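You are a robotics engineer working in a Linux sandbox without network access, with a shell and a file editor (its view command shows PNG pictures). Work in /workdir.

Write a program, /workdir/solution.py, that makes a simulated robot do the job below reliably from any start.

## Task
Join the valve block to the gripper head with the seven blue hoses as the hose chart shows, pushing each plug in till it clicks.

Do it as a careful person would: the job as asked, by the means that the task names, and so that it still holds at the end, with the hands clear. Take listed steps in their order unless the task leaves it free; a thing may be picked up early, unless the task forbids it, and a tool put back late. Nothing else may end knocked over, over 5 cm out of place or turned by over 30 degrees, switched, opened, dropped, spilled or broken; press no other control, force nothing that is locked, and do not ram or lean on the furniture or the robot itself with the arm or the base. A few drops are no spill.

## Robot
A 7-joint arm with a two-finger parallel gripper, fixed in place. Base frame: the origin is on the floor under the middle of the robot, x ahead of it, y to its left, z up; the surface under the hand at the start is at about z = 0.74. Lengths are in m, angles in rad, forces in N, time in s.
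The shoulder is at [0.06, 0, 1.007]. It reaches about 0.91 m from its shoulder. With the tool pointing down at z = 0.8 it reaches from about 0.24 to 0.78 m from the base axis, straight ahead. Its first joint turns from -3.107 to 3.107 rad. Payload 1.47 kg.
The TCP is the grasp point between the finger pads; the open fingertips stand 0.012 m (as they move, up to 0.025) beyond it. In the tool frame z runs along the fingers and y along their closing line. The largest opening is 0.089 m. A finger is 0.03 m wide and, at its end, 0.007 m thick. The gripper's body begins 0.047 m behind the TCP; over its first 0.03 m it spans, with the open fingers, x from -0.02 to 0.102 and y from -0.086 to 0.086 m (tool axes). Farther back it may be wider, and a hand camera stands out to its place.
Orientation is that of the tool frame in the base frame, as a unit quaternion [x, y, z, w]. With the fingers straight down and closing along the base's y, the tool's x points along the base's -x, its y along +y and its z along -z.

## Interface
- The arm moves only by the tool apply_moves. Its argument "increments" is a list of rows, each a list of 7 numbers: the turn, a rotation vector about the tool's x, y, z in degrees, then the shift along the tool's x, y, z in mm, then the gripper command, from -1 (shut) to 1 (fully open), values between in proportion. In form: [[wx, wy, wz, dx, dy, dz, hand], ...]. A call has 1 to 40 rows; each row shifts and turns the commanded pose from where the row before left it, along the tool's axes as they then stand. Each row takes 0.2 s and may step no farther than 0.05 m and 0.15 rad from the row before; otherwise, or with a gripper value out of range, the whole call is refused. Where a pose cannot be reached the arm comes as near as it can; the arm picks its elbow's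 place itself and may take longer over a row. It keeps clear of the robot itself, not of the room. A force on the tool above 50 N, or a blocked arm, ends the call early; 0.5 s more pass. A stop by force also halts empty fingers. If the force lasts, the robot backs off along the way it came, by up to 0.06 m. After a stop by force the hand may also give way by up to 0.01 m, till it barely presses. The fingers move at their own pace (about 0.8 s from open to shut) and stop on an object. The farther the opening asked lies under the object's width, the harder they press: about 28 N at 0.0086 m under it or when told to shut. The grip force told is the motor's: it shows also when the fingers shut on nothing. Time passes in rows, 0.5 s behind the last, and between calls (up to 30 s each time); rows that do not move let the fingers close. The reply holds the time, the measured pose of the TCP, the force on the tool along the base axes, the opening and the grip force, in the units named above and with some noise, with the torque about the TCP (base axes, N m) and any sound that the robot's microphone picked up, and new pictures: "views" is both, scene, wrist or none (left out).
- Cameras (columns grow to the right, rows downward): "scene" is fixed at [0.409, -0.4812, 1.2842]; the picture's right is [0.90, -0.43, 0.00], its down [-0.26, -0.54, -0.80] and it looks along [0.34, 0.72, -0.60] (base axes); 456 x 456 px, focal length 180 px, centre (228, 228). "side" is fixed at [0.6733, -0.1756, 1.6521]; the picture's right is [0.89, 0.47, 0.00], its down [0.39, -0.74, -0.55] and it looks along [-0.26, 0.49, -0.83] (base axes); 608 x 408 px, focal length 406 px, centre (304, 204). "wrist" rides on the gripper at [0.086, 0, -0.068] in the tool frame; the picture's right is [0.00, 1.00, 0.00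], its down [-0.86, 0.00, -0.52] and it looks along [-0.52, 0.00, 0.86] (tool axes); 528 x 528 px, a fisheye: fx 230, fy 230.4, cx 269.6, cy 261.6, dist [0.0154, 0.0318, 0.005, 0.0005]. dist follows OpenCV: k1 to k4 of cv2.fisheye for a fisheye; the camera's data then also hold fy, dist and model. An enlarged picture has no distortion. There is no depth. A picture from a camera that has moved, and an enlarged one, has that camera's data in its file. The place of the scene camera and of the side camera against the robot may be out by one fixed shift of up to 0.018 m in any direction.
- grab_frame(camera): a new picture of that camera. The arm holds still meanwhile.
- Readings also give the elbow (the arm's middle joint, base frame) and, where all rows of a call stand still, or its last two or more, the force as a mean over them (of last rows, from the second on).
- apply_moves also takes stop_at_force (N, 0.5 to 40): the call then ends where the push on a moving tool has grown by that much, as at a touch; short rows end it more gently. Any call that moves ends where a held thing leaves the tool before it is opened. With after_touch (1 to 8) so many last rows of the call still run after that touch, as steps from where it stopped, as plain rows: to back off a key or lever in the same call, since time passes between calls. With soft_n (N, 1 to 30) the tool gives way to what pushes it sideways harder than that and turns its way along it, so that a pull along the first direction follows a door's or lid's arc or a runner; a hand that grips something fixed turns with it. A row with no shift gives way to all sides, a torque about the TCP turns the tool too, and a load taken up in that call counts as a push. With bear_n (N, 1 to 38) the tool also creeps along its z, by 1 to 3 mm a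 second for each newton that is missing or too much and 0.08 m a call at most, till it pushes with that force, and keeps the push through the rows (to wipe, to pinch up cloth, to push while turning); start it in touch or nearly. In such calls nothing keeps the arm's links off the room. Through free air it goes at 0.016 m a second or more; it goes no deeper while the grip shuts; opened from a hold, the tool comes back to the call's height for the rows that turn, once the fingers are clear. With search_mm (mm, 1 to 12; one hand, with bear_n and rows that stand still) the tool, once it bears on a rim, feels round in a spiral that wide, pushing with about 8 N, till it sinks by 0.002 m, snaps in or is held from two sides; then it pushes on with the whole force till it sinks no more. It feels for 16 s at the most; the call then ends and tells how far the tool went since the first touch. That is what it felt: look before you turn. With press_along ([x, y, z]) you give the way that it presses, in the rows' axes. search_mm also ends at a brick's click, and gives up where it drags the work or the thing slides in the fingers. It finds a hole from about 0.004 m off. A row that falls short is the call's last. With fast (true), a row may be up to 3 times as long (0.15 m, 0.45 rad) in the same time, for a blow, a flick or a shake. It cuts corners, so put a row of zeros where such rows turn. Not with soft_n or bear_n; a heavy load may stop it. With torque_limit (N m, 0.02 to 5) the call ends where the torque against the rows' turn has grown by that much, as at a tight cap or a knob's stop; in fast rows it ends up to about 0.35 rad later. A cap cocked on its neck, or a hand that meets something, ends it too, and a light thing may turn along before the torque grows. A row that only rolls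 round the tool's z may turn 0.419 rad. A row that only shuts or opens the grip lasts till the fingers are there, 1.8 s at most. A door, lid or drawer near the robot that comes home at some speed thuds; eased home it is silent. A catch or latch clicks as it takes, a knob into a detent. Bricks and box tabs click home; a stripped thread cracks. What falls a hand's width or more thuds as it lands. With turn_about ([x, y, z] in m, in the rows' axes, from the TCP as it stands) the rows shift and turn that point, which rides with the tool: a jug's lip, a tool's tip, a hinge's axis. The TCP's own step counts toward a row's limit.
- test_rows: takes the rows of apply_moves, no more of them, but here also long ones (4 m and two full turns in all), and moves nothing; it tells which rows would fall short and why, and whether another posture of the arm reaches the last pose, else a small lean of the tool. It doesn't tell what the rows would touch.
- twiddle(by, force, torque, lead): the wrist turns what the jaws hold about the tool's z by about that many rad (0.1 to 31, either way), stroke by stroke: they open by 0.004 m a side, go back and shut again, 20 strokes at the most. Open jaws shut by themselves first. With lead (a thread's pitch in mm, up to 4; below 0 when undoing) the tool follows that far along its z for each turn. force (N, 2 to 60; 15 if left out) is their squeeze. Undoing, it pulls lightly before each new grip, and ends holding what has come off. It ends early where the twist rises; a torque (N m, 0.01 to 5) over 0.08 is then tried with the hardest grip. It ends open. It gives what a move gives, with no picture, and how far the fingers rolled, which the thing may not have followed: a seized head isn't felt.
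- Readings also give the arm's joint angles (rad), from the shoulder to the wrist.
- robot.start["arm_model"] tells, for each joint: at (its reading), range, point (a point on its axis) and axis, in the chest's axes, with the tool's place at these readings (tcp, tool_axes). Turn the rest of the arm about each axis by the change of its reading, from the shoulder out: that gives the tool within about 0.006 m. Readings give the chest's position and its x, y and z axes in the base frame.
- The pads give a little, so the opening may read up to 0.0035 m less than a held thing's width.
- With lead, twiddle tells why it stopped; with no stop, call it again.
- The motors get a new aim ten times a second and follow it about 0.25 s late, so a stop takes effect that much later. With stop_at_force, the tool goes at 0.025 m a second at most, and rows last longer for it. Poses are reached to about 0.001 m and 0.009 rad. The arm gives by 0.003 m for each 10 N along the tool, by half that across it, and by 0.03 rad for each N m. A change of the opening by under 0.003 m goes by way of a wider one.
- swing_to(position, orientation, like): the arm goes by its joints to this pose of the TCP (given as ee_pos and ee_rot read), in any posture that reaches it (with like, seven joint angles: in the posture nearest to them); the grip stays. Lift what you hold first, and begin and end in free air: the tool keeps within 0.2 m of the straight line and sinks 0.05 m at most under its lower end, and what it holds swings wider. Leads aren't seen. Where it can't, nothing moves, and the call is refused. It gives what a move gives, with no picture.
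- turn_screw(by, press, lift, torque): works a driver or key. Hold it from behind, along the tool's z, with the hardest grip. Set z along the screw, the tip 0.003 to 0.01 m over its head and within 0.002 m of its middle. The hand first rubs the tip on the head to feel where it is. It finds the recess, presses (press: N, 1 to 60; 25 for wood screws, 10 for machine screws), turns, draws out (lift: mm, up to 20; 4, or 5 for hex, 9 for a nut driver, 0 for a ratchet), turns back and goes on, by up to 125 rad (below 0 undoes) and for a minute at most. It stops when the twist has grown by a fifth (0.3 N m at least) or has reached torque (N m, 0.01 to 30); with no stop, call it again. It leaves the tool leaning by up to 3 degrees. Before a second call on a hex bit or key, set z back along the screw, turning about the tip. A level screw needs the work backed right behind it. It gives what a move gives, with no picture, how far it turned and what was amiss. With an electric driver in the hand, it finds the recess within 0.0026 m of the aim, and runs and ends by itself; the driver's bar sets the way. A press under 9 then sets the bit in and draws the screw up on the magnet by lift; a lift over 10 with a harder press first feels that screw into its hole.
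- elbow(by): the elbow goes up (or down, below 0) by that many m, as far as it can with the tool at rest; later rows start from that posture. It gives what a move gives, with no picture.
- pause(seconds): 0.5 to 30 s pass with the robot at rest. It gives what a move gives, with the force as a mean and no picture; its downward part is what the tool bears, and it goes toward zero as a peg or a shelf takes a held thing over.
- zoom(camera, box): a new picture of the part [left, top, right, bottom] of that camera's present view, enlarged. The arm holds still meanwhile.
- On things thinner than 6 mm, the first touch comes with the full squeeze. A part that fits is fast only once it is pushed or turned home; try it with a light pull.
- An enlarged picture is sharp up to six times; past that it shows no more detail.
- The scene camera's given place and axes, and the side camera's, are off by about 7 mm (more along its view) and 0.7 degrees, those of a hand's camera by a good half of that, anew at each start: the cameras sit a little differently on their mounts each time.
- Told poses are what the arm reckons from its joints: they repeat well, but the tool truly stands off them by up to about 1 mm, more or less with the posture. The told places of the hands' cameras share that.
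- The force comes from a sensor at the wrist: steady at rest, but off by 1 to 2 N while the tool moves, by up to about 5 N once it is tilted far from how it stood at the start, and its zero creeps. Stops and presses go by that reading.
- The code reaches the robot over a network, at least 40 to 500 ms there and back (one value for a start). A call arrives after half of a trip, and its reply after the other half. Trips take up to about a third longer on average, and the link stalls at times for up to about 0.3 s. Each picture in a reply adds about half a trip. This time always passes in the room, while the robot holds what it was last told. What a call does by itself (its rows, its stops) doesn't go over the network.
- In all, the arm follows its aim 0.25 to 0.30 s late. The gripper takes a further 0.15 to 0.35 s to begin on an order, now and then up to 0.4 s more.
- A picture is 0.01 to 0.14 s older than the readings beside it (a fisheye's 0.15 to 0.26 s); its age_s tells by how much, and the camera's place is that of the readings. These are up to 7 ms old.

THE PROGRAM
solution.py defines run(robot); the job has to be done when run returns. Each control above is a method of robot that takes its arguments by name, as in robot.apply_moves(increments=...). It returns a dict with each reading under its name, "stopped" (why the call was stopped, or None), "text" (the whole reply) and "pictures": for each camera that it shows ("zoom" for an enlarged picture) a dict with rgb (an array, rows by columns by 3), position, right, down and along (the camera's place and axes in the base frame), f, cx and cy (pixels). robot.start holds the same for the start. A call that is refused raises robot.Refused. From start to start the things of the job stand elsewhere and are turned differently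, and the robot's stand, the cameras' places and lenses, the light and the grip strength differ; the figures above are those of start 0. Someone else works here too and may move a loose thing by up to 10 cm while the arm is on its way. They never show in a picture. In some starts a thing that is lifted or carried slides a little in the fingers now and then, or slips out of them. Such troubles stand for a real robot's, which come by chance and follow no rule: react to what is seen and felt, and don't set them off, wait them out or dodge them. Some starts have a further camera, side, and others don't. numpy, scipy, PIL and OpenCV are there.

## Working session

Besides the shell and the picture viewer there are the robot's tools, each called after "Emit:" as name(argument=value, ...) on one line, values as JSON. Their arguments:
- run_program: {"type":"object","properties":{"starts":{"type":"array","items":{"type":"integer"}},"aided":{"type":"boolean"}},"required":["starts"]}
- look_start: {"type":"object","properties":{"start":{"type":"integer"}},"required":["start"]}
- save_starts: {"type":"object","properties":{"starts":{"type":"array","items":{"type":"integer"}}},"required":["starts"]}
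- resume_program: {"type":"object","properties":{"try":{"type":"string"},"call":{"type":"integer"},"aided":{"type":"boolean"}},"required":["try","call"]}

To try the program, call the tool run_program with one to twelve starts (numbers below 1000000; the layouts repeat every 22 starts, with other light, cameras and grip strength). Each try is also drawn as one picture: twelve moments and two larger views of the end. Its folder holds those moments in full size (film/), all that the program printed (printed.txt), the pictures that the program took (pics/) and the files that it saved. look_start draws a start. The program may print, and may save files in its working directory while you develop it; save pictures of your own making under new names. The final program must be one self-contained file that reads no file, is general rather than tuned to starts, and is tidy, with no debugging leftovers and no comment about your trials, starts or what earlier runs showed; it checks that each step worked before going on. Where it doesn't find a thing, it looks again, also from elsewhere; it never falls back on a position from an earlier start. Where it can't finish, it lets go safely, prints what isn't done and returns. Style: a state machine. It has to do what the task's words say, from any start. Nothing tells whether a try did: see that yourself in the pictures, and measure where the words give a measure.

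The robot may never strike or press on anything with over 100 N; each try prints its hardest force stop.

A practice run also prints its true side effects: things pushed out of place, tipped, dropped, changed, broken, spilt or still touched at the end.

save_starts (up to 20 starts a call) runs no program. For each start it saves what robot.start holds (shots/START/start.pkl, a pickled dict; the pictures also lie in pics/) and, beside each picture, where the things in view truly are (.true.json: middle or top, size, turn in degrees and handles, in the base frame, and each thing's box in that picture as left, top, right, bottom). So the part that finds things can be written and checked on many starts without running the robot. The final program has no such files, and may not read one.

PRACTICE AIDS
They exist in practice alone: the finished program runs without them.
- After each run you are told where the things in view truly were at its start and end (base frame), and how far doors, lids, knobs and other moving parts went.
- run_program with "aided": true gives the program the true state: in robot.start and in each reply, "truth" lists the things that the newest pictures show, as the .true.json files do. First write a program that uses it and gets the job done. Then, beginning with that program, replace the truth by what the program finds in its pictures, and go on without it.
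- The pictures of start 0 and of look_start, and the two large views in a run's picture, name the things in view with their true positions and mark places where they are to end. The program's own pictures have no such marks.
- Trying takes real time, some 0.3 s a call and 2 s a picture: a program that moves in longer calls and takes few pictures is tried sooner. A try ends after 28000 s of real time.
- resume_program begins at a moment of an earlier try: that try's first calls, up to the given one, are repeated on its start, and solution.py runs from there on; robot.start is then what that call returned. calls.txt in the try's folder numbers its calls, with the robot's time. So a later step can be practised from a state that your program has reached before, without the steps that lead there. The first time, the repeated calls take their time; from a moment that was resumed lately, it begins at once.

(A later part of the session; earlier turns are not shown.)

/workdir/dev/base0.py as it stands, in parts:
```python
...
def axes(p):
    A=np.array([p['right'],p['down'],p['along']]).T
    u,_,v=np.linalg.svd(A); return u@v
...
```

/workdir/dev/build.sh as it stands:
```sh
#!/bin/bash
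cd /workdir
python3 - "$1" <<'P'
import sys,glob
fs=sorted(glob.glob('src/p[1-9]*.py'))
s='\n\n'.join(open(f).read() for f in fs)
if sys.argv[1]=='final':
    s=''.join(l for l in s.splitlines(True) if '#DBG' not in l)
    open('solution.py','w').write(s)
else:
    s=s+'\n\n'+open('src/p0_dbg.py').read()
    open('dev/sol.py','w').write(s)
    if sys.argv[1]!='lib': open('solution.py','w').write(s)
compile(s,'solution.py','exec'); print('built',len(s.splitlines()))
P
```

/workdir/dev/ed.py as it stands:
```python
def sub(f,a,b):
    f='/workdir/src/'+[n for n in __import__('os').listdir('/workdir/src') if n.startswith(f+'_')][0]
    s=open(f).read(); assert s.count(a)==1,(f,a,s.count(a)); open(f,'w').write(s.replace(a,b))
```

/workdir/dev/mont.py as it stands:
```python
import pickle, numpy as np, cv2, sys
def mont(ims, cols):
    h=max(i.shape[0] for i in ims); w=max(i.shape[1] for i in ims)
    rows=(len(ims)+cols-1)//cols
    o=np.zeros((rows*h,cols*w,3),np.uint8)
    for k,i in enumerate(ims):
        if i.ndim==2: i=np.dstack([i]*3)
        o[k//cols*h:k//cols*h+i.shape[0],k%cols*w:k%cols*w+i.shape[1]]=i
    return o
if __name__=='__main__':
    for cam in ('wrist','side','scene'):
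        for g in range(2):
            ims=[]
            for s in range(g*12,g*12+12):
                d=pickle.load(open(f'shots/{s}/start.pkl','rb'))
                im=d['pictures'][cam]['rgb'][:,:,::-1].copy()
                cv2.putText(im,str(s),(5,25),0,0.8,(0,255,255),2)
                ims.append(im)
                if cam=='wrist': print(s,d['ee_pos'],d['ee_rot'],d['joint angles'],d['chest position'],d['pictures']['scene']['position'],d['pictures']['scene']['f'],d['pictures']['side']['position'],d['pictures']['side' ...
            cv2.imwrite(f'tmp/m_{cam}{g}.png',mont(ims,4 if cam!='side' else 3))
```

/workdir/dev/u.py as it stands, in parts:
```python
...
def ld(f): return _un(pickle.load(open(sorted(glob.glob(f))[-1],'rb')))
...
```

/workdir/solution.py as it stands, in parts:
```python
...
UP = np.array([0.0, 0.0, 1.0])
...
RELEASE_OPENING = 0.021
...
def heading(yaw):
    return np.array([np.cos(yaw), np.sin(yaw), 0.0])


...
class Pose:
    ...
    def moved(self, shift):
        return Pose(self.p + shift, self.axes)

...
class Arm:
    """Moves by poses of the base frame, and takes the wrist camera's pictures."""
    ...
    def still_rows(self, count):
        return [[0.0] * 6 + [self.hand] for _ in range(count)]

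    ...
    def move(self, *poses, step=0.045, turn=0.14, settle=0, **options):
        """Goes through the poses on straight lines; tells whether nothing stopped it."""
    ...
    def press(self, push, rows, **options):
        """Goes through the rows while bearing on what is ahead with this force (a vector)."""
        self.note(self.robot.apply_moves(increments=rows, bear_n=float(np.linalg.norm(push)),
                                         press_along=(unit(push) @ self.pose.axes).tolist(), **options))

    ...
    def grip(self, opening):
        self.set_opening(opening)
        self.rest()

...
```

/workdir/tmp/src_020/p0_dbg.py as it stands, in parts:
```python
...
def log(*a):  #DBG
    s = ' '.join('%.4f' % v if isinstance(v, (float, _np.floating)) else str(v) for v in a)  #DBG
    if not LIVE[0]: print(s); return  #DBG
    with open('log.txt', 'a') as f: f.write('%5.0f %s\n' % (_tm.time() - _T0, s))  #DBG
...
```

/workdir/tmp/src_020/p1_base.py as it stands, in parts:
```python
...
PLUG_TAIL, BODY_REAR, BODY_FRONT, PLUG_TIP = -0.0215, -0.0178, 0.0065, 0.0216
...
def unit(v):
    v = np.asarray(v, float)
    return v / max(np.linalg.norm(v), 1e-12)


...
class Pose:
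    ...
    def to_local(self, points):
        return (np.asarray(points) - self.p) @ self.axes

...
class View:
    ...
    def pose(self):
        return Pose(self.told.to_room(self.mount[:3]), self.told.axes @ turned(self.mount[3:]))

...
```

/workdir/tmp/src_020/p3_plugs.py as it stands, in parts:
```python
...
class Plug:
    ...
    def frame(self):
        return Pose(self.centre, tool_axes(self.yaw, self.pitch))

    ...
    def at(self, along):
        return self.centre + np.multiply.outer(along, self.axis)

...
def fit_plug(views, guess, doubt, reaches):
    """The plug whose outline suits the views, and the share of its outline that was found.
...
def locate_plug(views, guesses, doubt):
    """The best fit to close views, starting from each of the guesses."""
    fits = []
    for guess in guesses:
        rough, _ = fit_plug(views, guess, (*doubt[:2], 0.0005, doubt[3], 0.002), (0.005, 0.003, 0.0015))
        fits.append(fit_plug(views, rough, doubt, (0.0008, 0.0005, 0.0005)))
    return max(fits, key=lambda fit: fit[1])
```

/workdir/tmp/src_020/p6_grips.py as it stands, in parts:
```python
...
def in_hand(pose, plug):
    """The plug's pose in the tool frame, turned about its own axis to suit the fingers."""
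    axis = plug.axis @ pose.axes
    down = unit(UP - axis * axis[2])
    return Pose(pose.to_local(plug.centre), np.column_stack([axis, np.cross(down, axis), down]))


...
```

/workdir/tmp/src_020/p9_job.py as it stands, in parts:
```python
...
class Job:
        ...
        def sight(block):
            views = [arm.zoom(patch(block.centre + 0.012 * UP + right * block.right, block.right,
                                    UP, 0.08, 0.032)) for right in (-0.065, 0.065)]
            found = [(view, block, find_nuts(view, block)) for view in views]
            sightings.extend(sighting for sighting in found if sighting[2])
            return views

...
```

View /workdir/tmp/a.png

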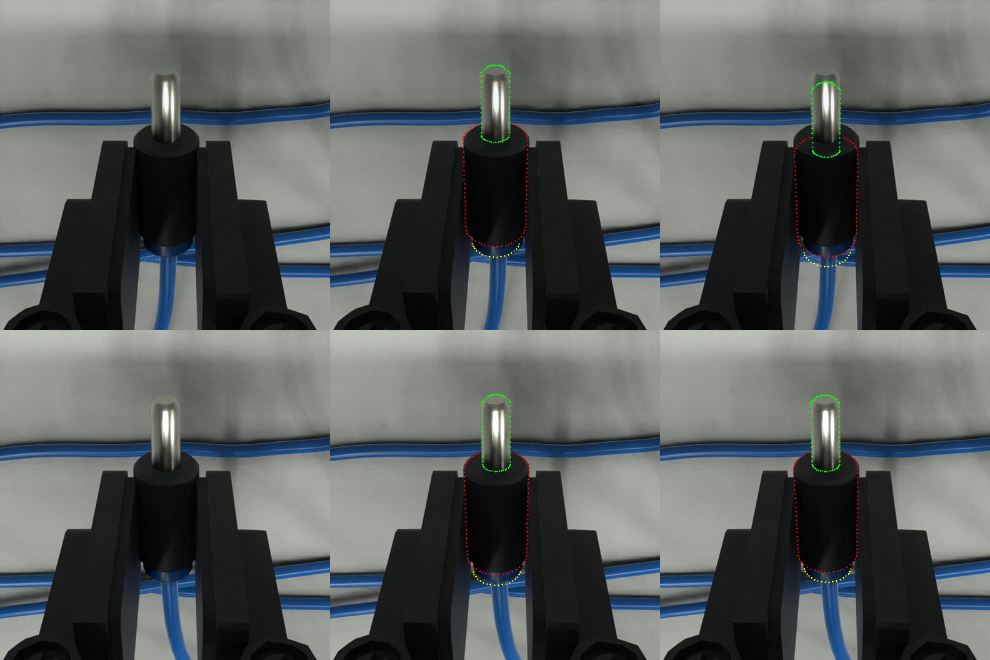

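```bash
cd /workdir/dev && cat > t29.py <<'P'
from u import *
doubt=(0.004,0.001,0.002,0.02,0.1); n=0; diffs=[]
for f in sorted(glob.glob('/workdir/runs/01[6-9]_*/d*_hand.pkl')+glob.glob('/workdir/runs/020_*/d*_hand.pkl')):
    d=ld(f); g=d['guess']; s=d['seen']; v=[d['view']]; n+=1
    far=math.dist(s.at(PLUG_TIP),g.at(PLUG_TIP))
    if far>0.0025:
        _,sh=fit_plug(v,s,doubt,(0.0005,)); near,ns=fit_plug(v,g,doubt,(0.0012,0.0008,0.0005,0.0005))
        tip=lambda p:np.round(1000*(g.frame.to_local(p.at(PLUG_TIP))-[PLUG_TIP,0,0]),1)[::2]
        print(f[15:-9].replace('_start','_'),tip(s),'%.2f'%sh,tip(near),'%.2f'%ns)
print(n)
P
python3 t29.py | tr -d '[]' | tr -s ' ' | paste - - | tail -32
```

```text
18_53/d066 -1.3 2.9 0.89 -0.8 1.1 0.89	18_56/d004 -1.2 3.1 0.85 -0.5 1.1 0.83
18_56/d019 -1.2 3. 0.71 -0.5 0.5 0.70	18_56/d023 -1. 3. 0.77 -0.3 1.1 0.74
18_56/d027 -1. 2.7 0.73 -0.3 0.3 0.71	18_56/d058 -0.4 4.4 0.77 -0.1 3.4 0.75
18_56/d066 -0.9 2.6 0.81 -0.4 0.8 0.82	18_56/d074 -0. 2.8 0.86 0.2 1.4 0.85
18_59/d022 -1.3 3.2 0.71 -0.6 0.3 0.71	18_59/d062 -0.7 3.1 0.76 0.1 -0. 0.76
18_63/d012 -0.4 3. 0.71 0.1 1.6 0.69	18_63/d016 -0.4 3.6 0.74 0.1 2. 0.72
18_63/d029 -0.2 3.3 0.70 0.3 0.7 0.69	18_63/d036 -0.2 2.3 0.73 0.2 1.1 0.73
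18_63/d040 -0.8 2.4 0.74 -0.2 0.5 0.75	18_64/d040 -0.4 3.5 0.88 -0.2 2.8 0.87
18_64/d053 -0.7 2.7 0.78 -0.2 0.8 0.78	18_64/d057 -0.8 -2.7 0.87 -0.7 -3. 0.87
19_46/d046 0.2 3.7 0.79 -0. 0.6 0.75	19_46/d067 -0.4 3.2 0.90 -0.4 2.2 0.83
19_52/d012 -0.8 2.7 0.82 -0.4 1.4 0.82	19_52/d028 0.5 2.9 0.83 0.9 1.5 0.83
19_54/d060 -2.1 -2.8 0.65 0.4 -0.5 0.73	19_54/d064 -1.5 -3. 0.68 -0.3 -0.8 0.71
19_57/d028 -1.1 2.5 0.75 -0.5 0.5 0.75	19_57/d075 -0.8 2.4 0.92 -0.4 0.8 0.91
19_58/d022 -1.9 3. 0.76 -1.4 1.6 0.75	19_58/d049 0.1 3.4 0.78 0.2 -0.2 0.69
19_60/d044 -0.9 2.5 0.88 -0.2 0.4 0.87	20_107/d011 -0.5 4. 0.76 -0.2 3.2 0.76
20_107/d021 -0.5 2.8 0.75 -0.1 1.6 0.75	20_107/d025 -0.6 3.1 0.77 -0.2 1.4 0.75
20_107/d032 -0.4 2.9 0.83 -0.1 2. 0.82	20_107/d036 -0.6 3.4 0.80 -0.3 2.4 0.80
20_107/d040 -1. 3.4 0.84 -0.4 1.6 0.82	20_107/d065 -0.3 2.5 0.67 -0. 0.8 0.67
20_107/d069 -1.1 2.8 0.75 -0.7 1.2 0.75	20_108/d033 -0.5 -2.9 0.72 -0.4 -2.9 0.72
20_108/d056 -1. 2.3 0.72 -0.6 1. 0.72	20_66/d039 -1.3 5.4 0.76 -0.4 1.9 0.73
20_66/d040 -1. 2.1 0.83 -1. 1.7 0.77	20_66/d077 -0.9 2.9 0.87 -0.6 1.2 0.87
20_71/d033 -1. 2.4 0.87 -0.4 0.7 0.87	20_71/d040 -1.5 3.9 0.84 -0.7 1.2 0.80
20_71/d069 -1.4 3. 0.92 -0.9 1.6 0.92	20_73/d038 -0.9 3.1 0.75 -0.2 0.5 0.74
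20_73/d069 -0.7 2.5 0.90 -0.3 0.5 0.89	20_75/d008 -3.8 -0.1 0.63 -0.3 -0. 0.67
20_75/d012 -3.6 -0.1 0.64 -0.3 0.5 0.69	20_78/d004 -0.8 2.9 0.69 0.1 0.1 0.84
20_78/d066 0.4 3.4 0.78 0.6 1.8 0.78	20_81/d039 -0.2 2.9 0.85 0.1 1.5 0.85
20_84/d004 -1.2 2.1 0.73 -0.7 0.5 0.73	20_84/d028 -1.6 2.3 0.87 -1. 0.1 0.85
20_84/d044 0.4 2.5 0.76 0.2 -0.5 0.71	20_87/d004 -1.7 3.2 0.84 -1.1 1.4 0.84
20_87/d014 -1.3 2.6 0.72 -0.8 0.9 0.73	20_87/d027 -1.6 2.7 0.79 -1. 0.9 0.80
20_87/d051 -0.7 2.4 0.81 -0.6 1.9 0.81	20_87/d061 -0.6 3. 0.80 0. 0.9 0.80
20_87/d068 -0.6 2.5 0.89 -0.1 1.1 0.90	20_87/d075 -0.7 2.9 0.79 -0.3 1.3 0.77
664	
```

```bash
cd /workdir/dev && cat > t30.py <<'P'
from u import *
import re
doubt=(0.004,0.001,0.002,0.02,0.1); R=[]
for r in sorted(glob.glob('/workdir/runs/01[89]_*')+glob.glob('/workdir/runs/020_*')):
    L=open(r+'/log.txt').read(); rows=[]
    for m in re.finditer(r'DUMP (d\d+_hand.pkl)\n(?:.*\n){1,6}?.*pressed search (\w+) \[(.*?)\] F \[(.*?)\]',L):
        d=ld(r+'/'+m[1]); g=d['guess']; s=d['seen']; near,ns=fit_plug([d['view']],g,doubt,(0.0012,0.0008,0.0005,0.0005)); sh=fit_plug([d['view']],s,doubt,(0.0005,))[1]
        dz=lambda p:1000*g.frame.to_local(p.at(0.014))[2]
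        x=np.array(m[3].split(),float); F=np.array(m[4].split(),float); ad=math.dist(s.at(PLUG_TIP),g.at(PLUG_TIP))>0.0025
        rows.append([ad,dz(s),dz(near),ad*dz(s)-x[2],m[2]=='True' or x[0]>-2.5,sh-ns])
    rows=np.array(rows); rows[:,3]-=np.median(rows[rows[:,0]==0,3]); R.append(rows)
R=np.vstack(R); np.save('/workdir/tmp/R.npy',R)
for a in (0,1):
    Q=R[R[:,0]==a]; rms=lambda v:round(float(np.sqrt(np.mean(v**2))),2)
    print('adopted',a,len(Q),'jam',int((Q[:,4]==0).sum()),'rms true-guess',rms(Q[:,3]),'true-seen',rms(Q[:,3]-Q[:,1]),'true-near',rms(Q[:,3]-Q[:,2]),'corr',np.corrcoef(Q[:,1:4].T)[2,:2])
print(R[(R[:,4]==0)|(abs(R[:,3])>2.2)].round(2))
print(np.sort(R[:,5])[-10:])
P
python3 t30.py
```

```text
adopted 0 435 jam 5 rms true-guess 0.67 true-seen 1.24 true-near 1.03 corr [-0.1659 -0.2076]
adopted 1 69 jam 4 rms true-guess 0.99 true-seen 2.49 true-near 1.3 corr [0.2019 0.2958]
[[ 1.    3.68  0.8  -0.61  0.   -0.02]
 [ 0.    2.08  1.23 -1.86  0.    0.01]
 [ 0.    1.53  1.11 -2.42  1.    0.01]
 [ 1.   -2.04 -2.34 -2.4   1.    0.  ]
 [ 0.    0.63  0.18  0.26  0.   -0.01]
 [ 0.    0.16 -0.03  0.33  0.   -0.  ]
 [ 1.   -2.15 -0.4   1.26  0.   -0.07]
 [ 1.   -1.92 -0.32  0.81  0.   -0.03]
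 [ 0.    1.45  1.06 -0.92  0.    0.  ]
 [ 0.    0.04 -0.57 -2.21  1.    0.01]
 [ 1.   -2.35 -2.38 -2.98  1.    0.  ]
 [ 1.    4.68  1.76 -3.05  0.    0.04]
 [ 1.    1.64  1.35 -3.06  1.    0.05]
 [ 0.    1.07  0.52 -0.01  0.    0.03]
 [ 0.    0.44  0.33 -2.69  1.    0.01]
 [ 0.    1.64  0.56 -2.23  1.    0.  ]
 [ 0.    1.29  1.09 -2.39  1.   -0.  ]]
[0.034  0.0345 0.0348 0.0372 0.0492 0.0537 0.0637 0.0721 0.0876 0.091 ]
```

```bash
cd /workdir/dev && python3 - <<'P'
s=open('t30.py').read()
s=s.replace("sh-ns])","sh-ns,perp(s),perp(near)])").replace("        x=np.array(m[3]","        perp=lambda p:1000*np.linalg.norm(np.cross(p.at(PLUG_TIP)-g.at(PLUG_TIP),unit(g.at(PLUG_TIP)-d['view'].pose.p)))\n        x=np.array(m[3]")
s=s[:s.index('for a in (0,1)')]+'''
for adv in (0.03,0.06,0.1):
  for th in (1.2,1.5,2,2.5):
    use=R[:,5]>adv; dz=np.where(use,R[:,1],R[:,2]); pp=np.where(use,R[:,6],R[:,7]); e=R[:,3]-dz*(pp>th)
    print(adv,th,'adopt',(pp>th).sum(),'rms %.2f'%np.sqrt(np.mean(e**2)),np.sort(abs(e))[-4:].round(1))
print(R[np.maximum(R[:,6],R[:,7])>2].round(2))
'''
open('t30.py','w').write(s)
P
python3 t30.py
```

```text
0.03 1.2 adopt 34 rms 0.75 [2.6 2.7 3.  4.7]
0.03 1.5 adopt 7 rms 0.73 [2.7 3.  3.  4.7]
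0.03 2 adopt 0 rms 0.72 [2.7 3.  3.  3.1]
0.03 2.5 adopt 0 rms 0.72 [2.7 3.  3.  3.1]
0.06 1.2 adopt 32 rms 0.74 [2.4 2.7 3.  4.4]
0.06 1.5 adopt 4 rms 0.71 [2.7 3.  3.  3.1]
0.06 2 adopt 0 rms 0.72 [2.7 3.  3.  3.1]
0.06 2.5 adopt 0 rms 0.72 [2.7 3.  3.  3.1]
0.1 1.2 adopt 30 rms 0.73 [2.4 2.7 3.  4.4]
0.1 1.5 adopt 4 rms 0.71 [2.7 3.  3.  3.1]
0.1 2 adopt 0 rms 0.72 [2.7 3.  3.  3.1]
0.1 2.5 adopt 0 rms 0.72 [2.7 3.  3.  3.1]
[[ 1.   -2.15 -0.4   1.26  0.   -0.07  3.1   0.36]
 [ 1.   -1.92 -0.32  0.81  0.   -0.03  2.68  0.72]]
```

```bash
cd /workdir/dev && python3 - <<'P'
from ed import sub
sub('p9','''            seen, share = locate_plug(views, [seen] + slid, doubt)
''','''            seen, share = locate_plug(views, [seen] + slid, doubt)
        near, near_share = fit_plug(views, guess, doubt, (0.0012, 0.0008, 0.0005, 0.0005))
        if near_share > share - 0.04:
            seen, share = near, near_share
''')
sub('p9','''        moved = math.dist(seen.at(PLUG_TIP), guess.at(PLUG_TIP)) > 0.0025
        self.held = in_hand(arm.pose, seen if moved else guess)
''','''        # One picture tells well only what has moved across its line of sight.
        across = np.cross(seen.at(PLUG_TIP) - guess.at(PLUG_TIP), unit(guess.at(PLUG_TIP) - views[0].pose.p))
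        self.held = in_hand(arm.pose, seen if np.linalg.norm(across) > 0.0018 else guess)
''')
P
./build.sh dev; sed -i 's/if far>0.0025/if far>0.0045/' t29.py; python3 t29.py | tr -d '[]' | tr -s ' ' | paste - -; cat stress.py
```

```text
built 2098
16_16/d104 -7.1 2.3 0.85 -0.2 0.9 0.34	16_17/d031 -9.4 -6.2 0.88 -1.1 -1. 0.41
16_17/d104 -6.8 2.6 0.75 0.9 0.1 0.26	16_17/d125 -3.5 -7.6 0.75 -1.3 -1.9 0.51
16_24/d006 -3.8 -3. 0.76 -2.9 -3.9 0.60	16_24/d024 -9.9 1. 0.92 -1.5 0.6 0.37
16_24/d126 -1.8 4.2 0.88 -1.2 2.7 0.86	17_17/d072 -7.7 -14.5 0.93 -1.2 -3.8 0.47
20_66/d039 -1.3 5.4 0.76 -0.4 1.9 0.73	664

_rng = np.random.default_rng(int(_tm.time() * 1000) % 100000)
_check = Job.check_hand
_cnt = [0]
def _check_hand(self):
    _check(self)
    if getattr(self, '_spoilt', None) != self.port:
        self._spoilt = self.port
        arm = self.arm
        axis = arm.pose.axes @ self.held.axes[:, 0]
        p = Plug(arm.pose.to_room(self.held.p), yaw_of(axis), np.arcsin(axis[2]))
        dp, dy, dz = _rng.choice([-8, -5, 0, 5, 5, 8]), _rng.choice([-3.5, 0, 0, 0, 3.5]), _rng.choice([-4, -2, 0, 0, 2, 4])
        if self.port in ((1, 0), (1, 6)): dp = -abs(dp)
        if self.port in ((0, 4), (1, 0)): dp = dy = dz = 0
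        q = replace(p, pitch=p.pitch + np.radians(dp))
        q.centre = p.at(PLUG_TIP) - PLUG_TIP * q.axis + dy / 1000 * p.frame.axes[:, 1] + dz / 1000 * UP
        self.held = in_hand(arm.pose, q)
        log('pressed SPOIL', port_name(self.port), 'true pitch', -dp, 'y', -dy, 'z', -dz)
Job.check_hand = _check_hand
_push = Job.push_home
def _push_home(self, force):
    if self.port in ((0, 4), (1, 0)) and self.port not in self.__dict__.setdefault('_left', []):
        self._left.append(self.port)
        arm = self.arm
        arm.press(9 * self.bench.inward, arm.still_rows(6)); self.dbg('LEAVE')
        arm.grip(0.021); self.held = None
        raise Trouble('left on purpose')
    return _push(self, force)
Job.push_home = _push_home
```

```bash
cd /workdir && grep "WANT B" runs/020_start107/log.txt | cut -c1-60; dev/build.sh final && grep -nciE "dbg|log\(|dump|pickle|open\(|trial|start [0-9]|runs/" solution.py; grep -nE "log\(" solution.py | cut -c1-90; tail -17 solution.py; cp -r src tmp/src_021; cp solution.py tmp/final_021.py
```

```text
 1013 WANT B [0.2673 0.0537 0.007 ] 25.9052
 1038 WANT B [0.2668 0.0535 0.007 ] 27.0865
 1096 WANT B [0.1438 0.0666 0.007 ] 22.8936
built 2021
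2
916:        self.costs = -np.log(np.maximum(odds * np.outer(share, share), 1e-30))
934:                + 0.5 * np.log(turn_spread * aside_spread / 2e-9)
    finished = np.array([[{a.port, b.port} in joins for a in plugs] for b in plugs])
    trace_hoses(table, plugs, remembered_costs(plugs, earlier) - 0.5 * UNLIKELY * finished)
    return plugs + hanging_ends(table, plugs)


def run(robot):
    job = Job(robot)
    state, setbacks = job.find_blocks, 0
    while state:
        try:
            state = state()
        except (Trouble, robot.Refused, *BAD_PICTURE) as trouble:
            print("Trying anew:", trouble)
            setbacks += 1
            state = job.recover if setbacks < MOST_SETBACKS else job.give_up("too many steps went wrong")
        except GiveUp as why:
            state = job.give_up(why)
```

Emit:
run_program(starts=[1001,1002,1003,1004,1005,1006,1007,1008,1009,1010,1011])

```text
start 1001: the program ran to its end; ended at 804 s after 649 calls; force stops 0; side effects: none; picture: runs/021_start1001/film.png
truly, at the start (base frame, m): blue air hose middle [0.399, -0.064, 0.743]; hose plug middle [0.394, 0.209, 0.747], turned 1.0 degrees; hose plug middle [0.403, -0.338, 0.747], turned -179.0 degrees; blue air hose middle [0.455, 0.019, 0.743]; hose plug middle [0.458, 0.292, 0.747], turned -1.0 degrees; hose plug middle [0.45, -0.255, 0.747], turned 179.0 degrees; blue air hose middle [0.592, -0.193, 0.744]; hose plug middle [0.633, 0.077, 0.747], turned -6.0 degrees; hose plug middle [0.544, -0.461, 0.747], turned 171.0 degrees; blue air hose middle [0.508, 0.015, 0.743]; hose plug middle [0.505, 0.289, 0.747], turned 0.0 degrees; hose plug middle [0.512, -0.258, 0.747], turned -177.0 degrees; blue air hose middle [0.499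, -0.081, 0.743]; hose plug middle [0.493, 0.192, 0.747], turned 1.0 degrees; hose plug middle [0.504, -0.354, 0.747], turned -178.0 degrees; blue air hose middle [0.65, -0.014, 0.743]
truly, at the end (base frame, m): blue air hose middle [0.54, -0.153, 0.761]; hose plug middle [0.668, -0.025, 0.788], turned -90.0 degrees; hose plug middle [0.668, -0.285, 0.788], turned -90.0 degrees; blue air hose middle [0.546, -0.096, 0.761]; hose plug middle [0.668, 0.055, 0.788], turned -90.0 degrees; hose plug middle [0.668, -0.245, 0.788], turned -90.0 degrees; blue air hose middle [0.568, -0.171, 0.759]; hose plug middle [0.668, 0.015, 0.788], turned -90.0 degrees; hose plug middle [0.668, -0.365, 0.788], turned -90.0 degrees; blue air hose middle [0.582, -0.114, 0.766]; hose plug middle [0.668, 0.095, 0.788], turned -90.0 degrees; hose plug middle [0.668, -0.325, 0.788], turned -90.0 degrees; blue air hose middle [0.547, -0.017, 0.761]; hose plug middle [0.668, 0.135, 0.788], turned -90.0 degrees; hose plug middle [0.668, -0.165, 0.788], turned -90.0 degrees; blue air hose middle [0.552, 0.031, 0.756]
Chart: 1-C, 2-A, 3-B, 4-F, 5-D, 6-G, 7-E
All seven hoses are joined as the chart shows; every plug held a light pull.

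start 1002: the program ran to its end; ended at 976 s after 672 calls; force stops 0; side effects: none; picture: runs/021_start1002/film.png
truly, at the start (base frame, m): blue air hose middle [0.281, 0.244, 0.743]; hose plug middle [0.094, 0.444, 0.747], turned 43.0 degrees; hose plug middle [0.466, 0.042, 0.747], turned -137.0 degrees; blue air hose middle [0.228, 0.356, 0.743]; hose plug middle [0.037, 0.552, 0.747], turned 44.0 degrees; hose plug middle [0.418, 0.159, 0.747], turned -136.0 degrees; blue air hose middle [0.363, 0.267, 0.743]; hose plug middle [0.158, 0.448, 0.747], turned 48.0 degrees; hose plug middle [0.566, 0.084, 0.747], turned -132.0 degrees; blue air hose middle [0.272, 0.411, 0.743]; hose plug middle [0.09, 0.615, 0.747], turned 42.0 degrees; hose plug middle [0.453, 0.205, 0.747], turned -138.0 degrees; blue air hose middle [0.467, 0.368, 0.743]; hose plug middle [0.293, 0.578, 0.747], turned 46.0 degrees; hose plug middle [0.648, 0.164, 0.747], turned -140.0 degrees; blue air hose middle [0.371, 0.465, 0.744]
truly, at the end (base frame, m): blue air hose middle [0.389, 0.305, 0.76]; hose plug middle [0.384, 0.49, 0.788], turned -45.0 degrees; hose plug middle [0.568, 0.306, 0.788], turned -45.0 degrees; blue air hose middle [0.385, 0.364, 0.774]; hose plug middle [0.3, 0.575, 0.788], turned -45.0 degrees; hose plug middle [0.596, 0.278, 0.788], turned -45.0 degrees; blue air hose middle [0.415, 0.313, 0.765]; hose plug middle [0.356, 0.518, 0.788], turned -45.0 degrees; hose plug middle [0.625, 0.25, 0.788], turned -44.0 degrees; blue air hose middle [0.288, 0.415, 0.76]; hose plug middle [0.271, 0.603, 0.788], turned -45.0 degrees; hose plug middle [0.483, 0.391, 0.788], turned -45.0 degrees; blue air hose middle [0.361, 0.353, 0.756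]; hose plug middle [0.328, 0.547, 0.788], turned -45.0 degrees; hose plug middle [0.54, 0.335, 0.788], turned -45.0 degrees; blue air hose middle [0.3, 0.45, 0.762]
Chart: 1-C, 2-A, 3-B, 4-F, 5-D, 6-G, 7-E
All seven hoses are joined as the chart shows; every plug held a light pull.

start 1003: the program ran to its end; ended at 1000 s after 609 calls; force stops 0; side effects: none; picture: runs/021_start1003/film.png
truly, at the start (base frame, m): blue air hose middle [0.328, 0.175, 0.743]; hose plug middle [0.129, 0.363, 0.747], turned 46.0 degrees; hose plug middle [0.525, -0.014, 0.747], turned -134.0 degrees; blue air hose middle [0.295, 0.35, 0.743]; hose plug middle [0.141, 0.576, 0.747], turned 34.0 degrees; hose plug middle [0.445, 0.121, 0.747], turned -148.0 degrees; blue air hose middle [0.31, 0.257, 0.743]; hose plug middle [0.097, 0.43, 0.747], turned 51.0 degrees; hose plug middle [0.521, 0.084, 0.747], turned -129.0 degrees; blue air hose middle [0.332, 0.388, 0.743]; hose plug middle [0.168, 0.606, 0.747], turned 40.0 degrees; hose plug middle [0.496, 0.169, 0.747], turned -143.0 degrees; blue air hose middle [0.442, 0.389, 0.744]; hose plug middle [0.254, 0.587, 0.747], turned 44.0 degrees; hose plug middle [0.619, 0.181, 0.747], turned -138.0 degrees; blue air hose middle [0.428, 0.309, 0.744]
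truly, at the end (base frame, m): blue air hose middle [0.461, 0.233, 0.761]; hose plug middle [0.455, 0.42, 0.788], turned -45.0 degrees; hose plug middle [0.639, 0.236, 0.788], turned -46.0 degrees; blue air hose middle [0.359, 0.342, 0.762]; hose plug middle [0.342, 0.533, 0.788], turned -45.0 degrees; hose plug middle [0.554, 0.321, 0.788], turned -45.0 degrees; blue air hose middle [0.486, 0.24, 0.769]; hose plug middle [0.427, 0.448, 0.788], turned -45.0 degrees; hose plug middle [0.695, 0.179, 0.788], turned -46.0 degrees; blue air hose middle [0.335, 0.368, 0.761]; hose plug middle [0.313, 0.561, 0.788], turned -45.0 degrees; hose plug middle [0.526, 0.349, 0.788], turned -45.0 degrees; blue air hose middle [0.377, 0.385, 0.76]; hose plug middle [0.285, 0.589, 0.788], turned -44.0 degrees; hose plug middle [0.582, 0.292, 0.788], turned -43.0 degrees; blue air hose middle [0.411, 0.296, 0.76]
Chart: 1-C, 2-A, 3-B, 4-F, 5-D, 6-G, 7-E
Trying anew: there is no room for the fingers
All seven hoses are joined as the chart shows; every plug held a light pull.

start 1004: the program ran to its end; ended at 803 s after 584 calls; force stops 0; side effects: none; picture: runs/021_start1004/film.png
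truly, at the start (base frame, m): blue air hose middle [0.419, -0.081, 0.743]; hose plug middle [0.42, 0.192, 0.747], turned 0.0 degrees; hose plug middle [0.417, -0.355, 0.747], turned 180.0 degrees; blue air hose middle [0.45, 0.059, 0.743]; hose plug middle [0.457, 0.332, 0.747], turned -2.0 degrees; hose plug middle [0.441, -0.214, 0.747], turned 178.0 degrees; blue air hose middle [0.48, -0.112, 0.743]; hose plug middle [0.475, 0.161, 0.747], turned 1.0 degrees; hose plug middle [0.484, -0.386, 0.747], turned -179.0 degrees; blue air hose middle [0.512, 0.039, 0.743]; hose plug middle [0.508, 0.313, 0.747], turned 1.0 degrees; hose plug middle [0.515, -0.234, 0.747], turned -179.0 degrees; blue air hose middle [0.539, -0.057, 0.743]; hose plug middle [0.539, 0.216, 0.747], turned 0.0 degrees; hose plug middle [0.538, -0.331, 0.747], turned -179.0 degrees; blue air hose middle [0.607, 0.006, 0.743]
truly, at the end (base frame, m): blue air hose middle [0.543, -0.12, 0.76]; hose plug middle [0.668, 0.025, 0.788], turned -90.0 degrees; hose plug middle [0.668, -0.235, 0.788], turned -90.0 degrees; blue air hose middle [0.58, -0.065, 0.774]; hose plug middle [0.668, 0.145, 0.788], turned -90.0 degrees; hose plug middle [0.668, -0.275, 0.788], turned -90.0 degrees; blue air hose middle [0.565, -0.121, 0.768]; hose plug middle [0.668, 0.065, 0.788], turned -90.0 degrees; hose plug middle [0.668, -0.315, 0.788], turned -90.0 degrees; blue air hose middle [0.578, 0.056, 0.769]; hose plug middle [0.668, 0.265, 0.788], turned -90.0 degrees; hose plug middle [0.668, -0.155, 0.788], turned -90.0 degrees; blue air hose middle [0.55, -0.06, 0.76]; hose plug middle [0.668, 0.105, 0.788], turned -90.0 degrees; hose plug middle [0.668, -0.195, 0.788], turned -90.0 degrees; blue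 air hose middle [0.547, 0.079, 0.758]
Chart: 1-C, 2-A, 3-B, 4-F, 5-D, 6-G, 7-E
All seven hoses are joined as the chart shows; every plug held a light pull.

start 1005: the program ran to its end; ended at 755 s after 541 calls; force stops 0; side effects: none; picture: runs/021_start1005/film.png
truly, at the start (base frame, m): blue air hose middle [0.396, 0.219, 0.743]; hose plug middle [0.187, 0.395, 0.747], turned 51.0 degrees; hose plug middle [0.604, 0.041, 0.747], turned -130.0 degrees; blue air hose middle [0.311, 0.275, 0.743]; hose plug middle [0.128, 0.478, 0.747], turned 42.0 degrees; hose plug middle [0.492, 0.07, 0.747], turned -138.0 degrees; blue air hose middle [0.416, 0.288, 0.743]; hose plug middle [0.208, 0.467, 0.747], turned 49.0 degrees; hose plug middle [0.622, 0.109, 0.747], turned -131.0 degrees; blue air hose middle [0.274, 0.449, 0.744]; hose plug middle [0.079, 0.638, 0.747], turned 50.0 degrees; hose plug middle [0.471, 0.262, 0.747], turned -129.0 degrees; blue air hose middle [0.345, 0.394, 0.743]; hose plug middle [0.131, 0.564, 0.747], turned 49.0 degrees; hose plug middle [0.546, 0.211, 0.747], turned -130.0 degrees; blue air hose middle [0.354, 0.494, 0.743]
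truly, at the end (base frame, m): blue air hose middle [0.487, 0.31, 0.768]; hose plug middle [0.427, 0.518, 0.788], turned -45.0 degrees; hose plug middle [0.694, 0.249, 0.788], turned -45.0 degrees; blue air hose middle [0.478, 0.313, 0.766]; hose plug middle [0.455, 0.49, 0.788], turned -45.0 degrees; hose plug middle [0.639, 0.306, 0.788], turned -45.0 degrees; blue air hose middle [0.426, 0.349, 0.759]; hose plug middle [0.399, 0.547, 0.788], turned -45.0 degrees; hose plug middle [0.611, 0.335, 0.788], turned -45.0 degrees; blue air hose middle [0.36, 0.415, 0.759]; hose plug middle [0.342, 0.603, 0.788], turned -45.0 degrees; hose plug middle [0.554, 0.391, 0.788], turned -45.0 degrees; blue air hose middle [0.455, 0.361, 0.773]; hose plug middle [0.37, 0.575, 0.788], turned -45.0 degrees; hose plug middle [0.667, 0.278, 0.788], turned -45.0 degrees; blue air hose middle [0.373, 0.454, 0.763]
Chart: 1-C, 2-A, 3-B, 4-F, 5-D, 6-G, 7-E
All seven hoses are joined as the chart shows; every plug held a light pull.

start 1006: the program ran to its end; ended at 1210 s after 795 calls; force stops 0; side effects: none; picture: runs/021_start1006/film.png
truly, at the start (base frame, m): blue air hose middle [0.349, 0.166, 0.743]; hose plug middle [0.161, 0.364, 0.747], turned 43.0 degrees; hose plug middle [0.536, -0.034, 0.747], turned -137.0 degrees; blue air hose middle [0.312, 0.238, 0.743]; hose plug middle [0.119, 0.432, 0.747], turned 45.0 degrees; hose plug middle [0.504, 0.043, 0.747], turned -135.0 degrees; blue air hose middle [0.472, 0.156, 0.743]; hose plug middle [0.264, 0.334, 0.747], turned 49.0 degrees; hose plug middle [0.678, -0.024, 0.747], turned -131.0 degrees; blue air hose middle [0.427, 0.321, 0.743]; hose plug middle [0.279, 0.549, 0.747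], turned 43.0 degrees; hose plug middle [0.569, 0.089, 0.747], turned -147.0 degrees; blue air hose middle [0.541, 0.266, 0.744]; hose plug middle [0.374, 0.479, 0.747], turned 47.0 degrees; hose plug middle [0.694, 0.039, 0.747], turned -143.0 degrees; blue air hose middle [0.451, 0.389, 0.745]
truly, at the end (base frame, m): blue air hose middle [0.473, 0.237, 0.766]; hose plug middle [0.434, 0.441, 0.788], turned -45.0 degrees; hose plug middle [0.646, 0.229, 0.788], turned -45.0 degrees; blue air hose middle [0.519, 0.209, 0.769]; hose plug middle [0.462, 0.412, 0.788], turned -45.0 degrees; hose plug middle [0.731, 0.144, 0.788], turned -45.0 degrees; blue air hose middle [0.496, 0.198, 0.76]; hose plug middle [0.49, 0.384, 0.788], turned -45.0 degrees; hose plug middle [0.674, 0.2, 0.788], turned -45.0 degrees; blue air hose middle [0.413, 0.344, 0.768]; hose plug middle [0.321, 0.554, 0.788], turned -45.0 degrees; hose plug middle [0.618, 0.257, 0.788], turned -42.0 degrees; blue air hose middle [0.489, 0.265, 0.764]; hose plug middle [0.405, 0.469, 0.788], turned -45.0 degrees; hose plug middle [0.702, 0.172, 0.788], turned -46.0 degrees; blue air hose middle [0.403, 0.33, 0.759]
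Chart: 1-C, 2-A, 3-B, 4-F, 5-D, 6-G, 7-E
Trying anew: the hose is not between the fingers
All seven hoses are joined as the chart shows; every plug held a light pull.

start 1007: the program ran to its end; ended at 814 s after 543 calls; force stops 0; side effects: none; picture: runs/021_start1007/film.png
truly, at the start (base frame, m): blue air hose middle [0.367, 0.206, 0.743]; hose plug middle [0.17, 0.396, 0.747], turned 46.0 degrees; hose plug middle [0.562, 0.014, 0.747], turned -134.0 degrees; blue air hose middle [0.331, 0.297, 0.743]; hose plug middle [0.135, 0.488, 0.747], turned 45.0 degrees; hose plug middle [0.525, 0.105, 0.747], turned -134.0 degrees; blue air hose middle [0.431, 0.246, 0.744]; hose plug middle [0.234, 0.436, 0.747], turned 46.0 degrees; hose plug middle [0.629, 0.059, 0.747], turned -140.0 degrees; blue air hose middle [0.407, 0.388, 0.744]; hose plug middle [0.244, 0.608, 0.747], turned 36.0 degrees; hose plug middle [0.567, 0.167, 0.747], turned -141.0 degrees; blue air hose middle [0.581, 0.29, 0.743]; hose plug middle [0.413, 0.506, 0.747], turned 38.0 degrees; hose plug middle [0.749, 0.074, 0.747], turned -142.0 degrees; blue air hose middle [0.404, 0.332, 0.744]
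truly, at the end (base frame, m): blue air hose middle [0.552, 0.226, 0.762]; hose plug middle [0.526, 0.419, 0.788], turned -45.0 degrees; hose plug middle [0.71, 0.236, 0.788], turned -45.0 degrees; blue air hose middle [0.508, 0.277, 0.763]; hose plug middle [0.469, 0.476, 0.788], turned -45.0 degrees; hose plug middle [0.681, 0.264, 0.788], turned -45.0 degrees; blue air hose middle [0.411, 0.363, 0.76]; hose plug middle [0.384, 0.561, 0.788], turned -45.0 degrees; hose plug middle [0.596, 0.349, 0.788], turned -45.0 degrees; blue air hose middle [0.446, 0.382, 0.762]; hose plug middle [0.356, 0.589, 0.788], turned -45.0 degrees; hose plug middle [0.653, 0.292, 0.788], turned -46.0 degrees; blue air hose middle [0.532, 0.298, 0.759]; hose plug middle [0.441, 0.504, 0.788], turned -45.0 degrees; hose plug middle [0.738, 0.207, 0.788], turned -44.0 degrees; blue air hose middle [0.435, 0.34, 0.759]
Chart: 1-C, 2-A, 3-B, 4-F, 5-D, 6-G, 7-E
All seven hoses are joined as the chart shows; every plug held a light pull.

start 1008: the program ran to its end; ended at 755 s after 567 calls; force stops 0; side effects: none; picture: runs/021_start1008/film.png
truly, at the start (base frame, m): blue air hose middle [0.32, -0.108, 0.743]; hose plug middle [0.314, 0.164, 0.747], turned 6.0 degrees; hose plug middle [0.31, -0.381, 0.747], turned 177.0 degrees; blue air hose middle [0.418, 0.129, 0.743]; hose plug middle [0.435, 0.402, 0.747], turned -3.0 degrees; hose plug middle [0.401, -0.144, 0.747], turned 177.0 degrees; blue air hose middle [0.382, -0.06, 0.744]; hose plug middle [0.383, 0.212, 0.747], turned 0.0 degrees; hose plug middle [0.37, -0.332, 0.747], turned 179.0 degrees; blue air hose middle [0.35, 0.025, 0.743]; hose plug middle [0.311, 0.293, 0.747], turned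 16.0 degrees; hose plug middle [0.407, -0.239, 0.747], turned -168.0 degrees; blue air hose middle [0.452, -0.077, 0.743]; hose plug middle [0.46, 0.196, 0.747], turned -2.0 degrees; hose plug middle [0.445, -0.351, 0.747], turned 178.0 degrees; blue air hose middle [0.555, 0.088, 0.743]
truly, at the end (base frame, m): blue air hose middle [0.441, -0.109, 0.76]; hose plug middle [0.568, 0.025, 0.788], turned -90.0 degrees; hose plug middle [0.568, -0.235, 0.788], turned -90.0 degrees; blue air hose middle [0.447, 0.081, 0.76]; hose plug middle [0.568, 0.225, 0.788], turned -90.0 degrees; hose plug middle [0.568, -0.075, 0.788], turned -90.0 degrees; blue air hose middle [0.464, -0.125, 0.768]; hose plug middle [0.568, 0.065, 0.788], turned -90.0 degrees; hose plug middle [0.568, -0.315, 0.788], turned -90.0 degrees; blue air hose middle [0.446, 0.042, 0.762]; hose plug middle [0.568, 0.185, 0.788], turned -90.0 degrees; hose plug middle [0.568, -0.115, 0.788], turned -90.0 degrees; blue air hose middle [0.45, -0.052, 0.759]; hose plug middle [0.568, 0.105, 0.788], turned -90.0 degrees; hose plug middle [0.568, -0.195, 0.788], turned -90.0 degrees; blue air hose middle [0.486, 0.056, 0.759]
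Chart: 1-C, 2-A, 3-B, 4-F, 5-D, 6-G, 7-E
All seven hoses are joined as the chart shows; every plug held a light pull.

start 1009: the program ran to its end; ended at 775 s after 611 calls; force stops 0; side effects: none; picture: runs/021_start1009/film.png
truly, at the start (base frame, m): blue air hose middle [0.31, 0.223, 0.743]; hose plug middle [0.114, 0.414, 0.747], turned 45.0 degrees; hose plug middle [0.504, 0.03, 0.747], turned -135.0 degrees; blue air hose middle [0.204, 0.302, 0.743]; hose plug middle [0.015, 0.5, 0.747], turned 44.0 degrees; hose plug middle [0.392, 0.104, 0.747], turned -136.0 degrees; blue air hose middle [0.425, 0.219, 0.744]; hose plug middle [0.22, 0.39, 0.747], turned 35.0 degrees; hose plug middle [0.663, 0.088, 0.747], turned -123.0 degrees; blue air hose middle [0.31, 0.441, 0.746]; hose plug middle [0.156, 0.639, 0.747], turned 47.0 degrees; hose plug middle [0.272, 0.226, 0.75], turned 123.0 degrees; blue air hose middle [0.348, 0.202, 0.734]; hose plug middle [0.184, 0.219, 0.619], turned -156.0 degrees; hose plug middle [0.535, 0.051, 0.747], turned -146.0 degrees; blue air hose middle [0.31, 0.408, 0.743]
truly, at the end (base frame, m): blue air hose middle [0.42, 0.329, 0.773]; hose plug middle [0.335, 0.54, 0.788], turned -45.0 degrees; hose plug middle [0.632, 0.243, 0.788], turned -45.0 degrees; blue air hose middle [0.39, 0.315, 0.761]; hose plug middle [0.363, 0.511, 0.788], turned -45.0 degrees; hose plug middle [0.575, 0.299, 0.788], turned -45.0 degrees; blue air hose middle [0.451, 0.281, 0.761]; hose plug middle [0.391, 0.483, 0.788], turned -45.0 degrees; hose plug middle [0.66, 0.214, 0.788], turned -45.0 degrees; blue air hose middle [0.339, 0.414, 0.763]; hose plug middle [0.25, 0.625, 0.788], turned -45.0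 degrees; hose plug middle [0.547, 0.328, 0.788], turned -46.0 degrees; blue air hose middle [0.42, 0.279, 0.76]; hose plug middle [0.42, 0.455, 0.788], turned 135.0 degrees; hose plug middle [0.604, 0.271, 0.788], turned 137.0 degrees; blue air hose middle [0.305, 0.408, 0.757]
Chart: 1-C, 2-A, 3-B, 4-F, 5-D, 6-G, 7-E
All seven hoses are joined as the chart shows; every plug held a light pull.

start 1010: the program ran to its end; ended at 950 s after 592 calls; force stops 0; side effects: none; picture: runs/021_start1010/film.png
truly, at the start (base frame, m): blue air hose middle [0.289, -0.299, 0.743]; hose plug middle [0.451, -0.085, 0.747], turned -54.0 degrees; hose plug middle [0.122, -0.515, 0.747], turned 141.0 degrees; blue air hose middle [0.395, -0.167, 0.745]; hose plug middle [0.59, 0.017, 0.747], turned -34.0 degrees; hose plug middle [0.2, -0.35, 0.747], turned 155.0 degrees; blue air hose middle [0.334, -0.361, 0.745]; hose plug middle [0.276, -0.168, 0.746], turned 70.0 degrees; hose plug middle [0.214, -0.588, 0.747], turned 149.0 degrees; blue air hose middle [0.481, -0.124, 0.744]; hose plug middle [0.63, 0.103, 0.747], turned -44.0 degrees; hose plug middle [0.328, -0.347, 0.747], turned 134.0 degrees; blue air hose middle [0.4, -0.245, 0.743]; hose plug middle [0.574, -0.033, 0.747], turned -37.0 degrees; hose plug middle [0.222, -0.452, 0.747], turned 140.0 degrees; blue air hose middle [0.533, -0.283, 0.743]
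truly, at the end (base frame, m): blue air hose middle [0.379, -0.314, 0.761]; hose plug middle [0.561, -0.313, 0.788], turned -135.0 degrees; hose plug middle [0.377, -0.497, 0.788], turned -135.0 degrees; blue air hose middle [0.428, -0.274, 0.76]; hose plug middle [0.618, -0.257, 0.788], turned -135.0 degrees; hose plug middle [0.406, -0.469, 0.788], turned -135.0 degrees; blue air hose middle [0.384, -0.352, 0.761]; hose plug middle [0.589, -0.285, 0.788], turned -135.0 degrees; hose plug middle [0.321, -0.554, 0.788], turned -135.0 degrees; blue air hose middle [0.52, -0.228, 0.766]; hose plug middle [0.731, -0.143, 0.788], turned -135.0 degrees; hose plug middle [0.434, -0.44, 0.788], turned -136.0 degrees; blue air hose middle [0.436, -0.314, 0.765]; hose plug middle [0.646, -0.228, 0.788], turned -135.0 degrees; hose plug middle [0.349, -0.525, 0.788], turned -136.0 degrees; blue air hose middle [0.519, -0.215, 0.761]
Chart: 1-C, 2-A, 3-B, 4-F, 5-D, 6-G, 7-E
All seven hoses are joined as the chart shows; every plug held a light pull.

start 1011: the program ran to its end; ended at 839 s after 669 calls; force stops 0; side effects: none; picture: runs/021_start1011/film.png
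truly, at the start (base frame, m): blue air hose middle [0.465, 0.098, 0.743]; hose plug middle [0.663, 0.287, 0.747], turned -46.0 degrees; hose plug middle [0.266, -0.09, 0.747], turned 134.0 degrees; blue air hose middle [0.466, 0.04, 0.743]; hose plug middle [0.667, 0.225, 0.747], turned -48.0 degrees; hose plug middle [0.263, -0.144, 0.747], turned 132.0 degrees; blue air hose middle [0.438, -0.035, 0.743]; hose plug middle [0.632, 0.157, 0.747], turned -45.0 degrees; hose plug middle [0.243, -0.227, 0.747], turned 135.0 degrees; blue air hose middle [0.629, 0.027, 0.744]; hose plug middle [0.853, 0.181, 0.747], turned -54.0 degrees; hose plug middle [0.398, -0.119, 0.747], turned 123.0 degrees; blue air hose middle [0.6, -0.018, 0.743]; hose plug middle [0.754, 0.208, 0.747], turned -36.0 degrees; hose plug middle [0.448, -0.245, 0.747], turned 147.0 degrees; blue air hose middle [0.556, -0.165, 0.743]
truly, at the end (base frame, m): blue air hose middle [0.496, -0.085, 0.763]; hose plug middle [0.688, -0.044, 0.788], turned -135.0 degrees; hose plug middle [0.476, -0.257, 0.788], turned -135.0 degrees; blue air hose middle [0.454, -0.132, 0.768]; hose plug middle [0.66, -0.073, 0.788], turned -135.0 degrees; hose plug middle [0.391, -0.342, 0.788], turned -135.0 degrees; blue air hose middle [0.448, -0.103, 0.76]; hose plug middle [0.632, -0.101, 0.788], turned -135.0 degrees; hose plug middle [0.448, -0.285, 0.788], turned -135.0 degrees; blue air hose middle [0.594, -0.017, 0.77]; hose plug middle [0.801, 0.069, 0.788], turned 45.0 degrees; hose plug middle [0.505, -0.228, 0.788], turned 44.0 degrees; blue air hose middle [0.583, 0.023, 0.763]; hose plug middle [0.773, 0.04, 0.788], turned -135.0 degrees; hose plug middle [0.561, -0.172, 0.788], turned -135.0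 degrees; blue air hose middle [0.503, -0.104, 0.766]
Chart: 1-C, 2-A, 3-B, 4-F, 5-D, 6-G, 7-E
Trying anew: the fingers met something
Trying anew: the plug is not between the fingers
All seven hoses are joined as the chart shows; every plug held a light pull.
```

```bash
cd /workdir; tail -32 runs/021_start1005/calls.txt | paste - - - - | cut -c1-150; cat dev/base0.py | head -5; ls runs/021_start1005/pics/*.png | tail -10 | xargs -n1 basename | tr '\n' ' '
```

```text
510 713.6 s zoom	511 713.9 s zoom	512 718.5 s apply_moves	513 720.0 s apply_moves
514 720.3 s zoom	515 721.9 s apply_moves	516 723.0 s apply_moves	517 724.4 s apply_moves
518 725.9 s apply_moves	519 726.9 s apply_moves	520 731.5 s apply_moves	521 731.7 s zoom
522 733.0 s apply_moves	523 734.0 s apply_moves	524 737.4 s apply_moves	525 739.3 s apply_moves
526 740.6 s apply_moves	527 741.9 s apply_moves	528 743.7 s apply_moves	529 744.8 s apply_moves
530 746.5 s apply_moves	531 750.1 s apply_moves	532 751.8 s swing_to	533 752.7 s apply_moves
534 752.9 s zoom	535 753.1 s zoom	536 753.4 s zoom	537 753.7 s zoom
538 754.0 s zoom	539 754.3 s zoom	540 754.6 s zoom	541 754.9 s zoom
import numpy as np, cv2, pickle, time
from scipy.spatial.transform import Rotation as Rot
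def tool_R(yaw, tilt):
    # yaw: heading that the tool's +x faces; tilt: fingers lean forward along that heading
    h=np.array([np.cos(yaw),np.sin(yaw),0.]); up=np.array([0,0,1.])
563_zoom.png 570_zoom.png 583_zoom.png 584_zoom.png 585_zoom.png 586_zoom.png 587_zoom.png 588_zoom.png 589_zoom.png 590_zoom.png 
```

```bash
cd /workdir && cat > dev/probe.py <<'P'


def run(robot):
    import types
    start = dict(robot.start); start["pictures"] = robot.grab_frame(camera="wrist")["pictures"]
    shim = types.SimpleNamespace(start=start, apply_moves=robot.apply_moves, zoom=robot.zoom, grab_frame=robot.grab_frame, swing_to=robot.swing_to, Refused=robot.Refused)
    arm = Arm(shim); inward = heading(np.pi / 4); ax = np.column_stack([inward, np.cross(UP, inward), UP])
    def tell(what):
        t = robot.grab_frame(camera="scene")["truth"]
        t = t if isinstance(t, list) else [x for v in t.values() for x in (v if isinstance(v, list) else [])]
        ps = [(np.array(x["middle"]) @ ax, x) for x in t if "plug" in str(x.get("name", x)) and "middle" in x]
        ps = sorted((p for p in ps if p[0][2] > 0.78), key=lambda p: p[0][1])
        print(what, arm.reply.get("heard"), (1000 * arm.pose.p @ ax).round(1), "F", (arm.force @ ax).round(1), arm.width, [(1000 * p[0]).round(1).tolist() for p in ps[:2]])
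    tell("start"); print(robot.start["stopped"])
    arm.press(16 * inward, arm.rows([arm.pose, arm.pose], 0.01, 0.02) + arm.still_rows(4)); tell("press")
    arm.press(2 * inward, arm.still_rows(3)); tell("ease")
    arm.press(-3 * inward, arm.still_rows(3)); tell("pull")
    arm.grip(RELEASE_OPENING); tell("open")
    arm.move(arm.pose.moved(-0.03 * arm.pose.axes[:, 2] - 0.006 * inward), step=0.02); tell("back")
P
cat tmp/final_021.py dev/probe.py > solution.py
```

```text
(no output)
```

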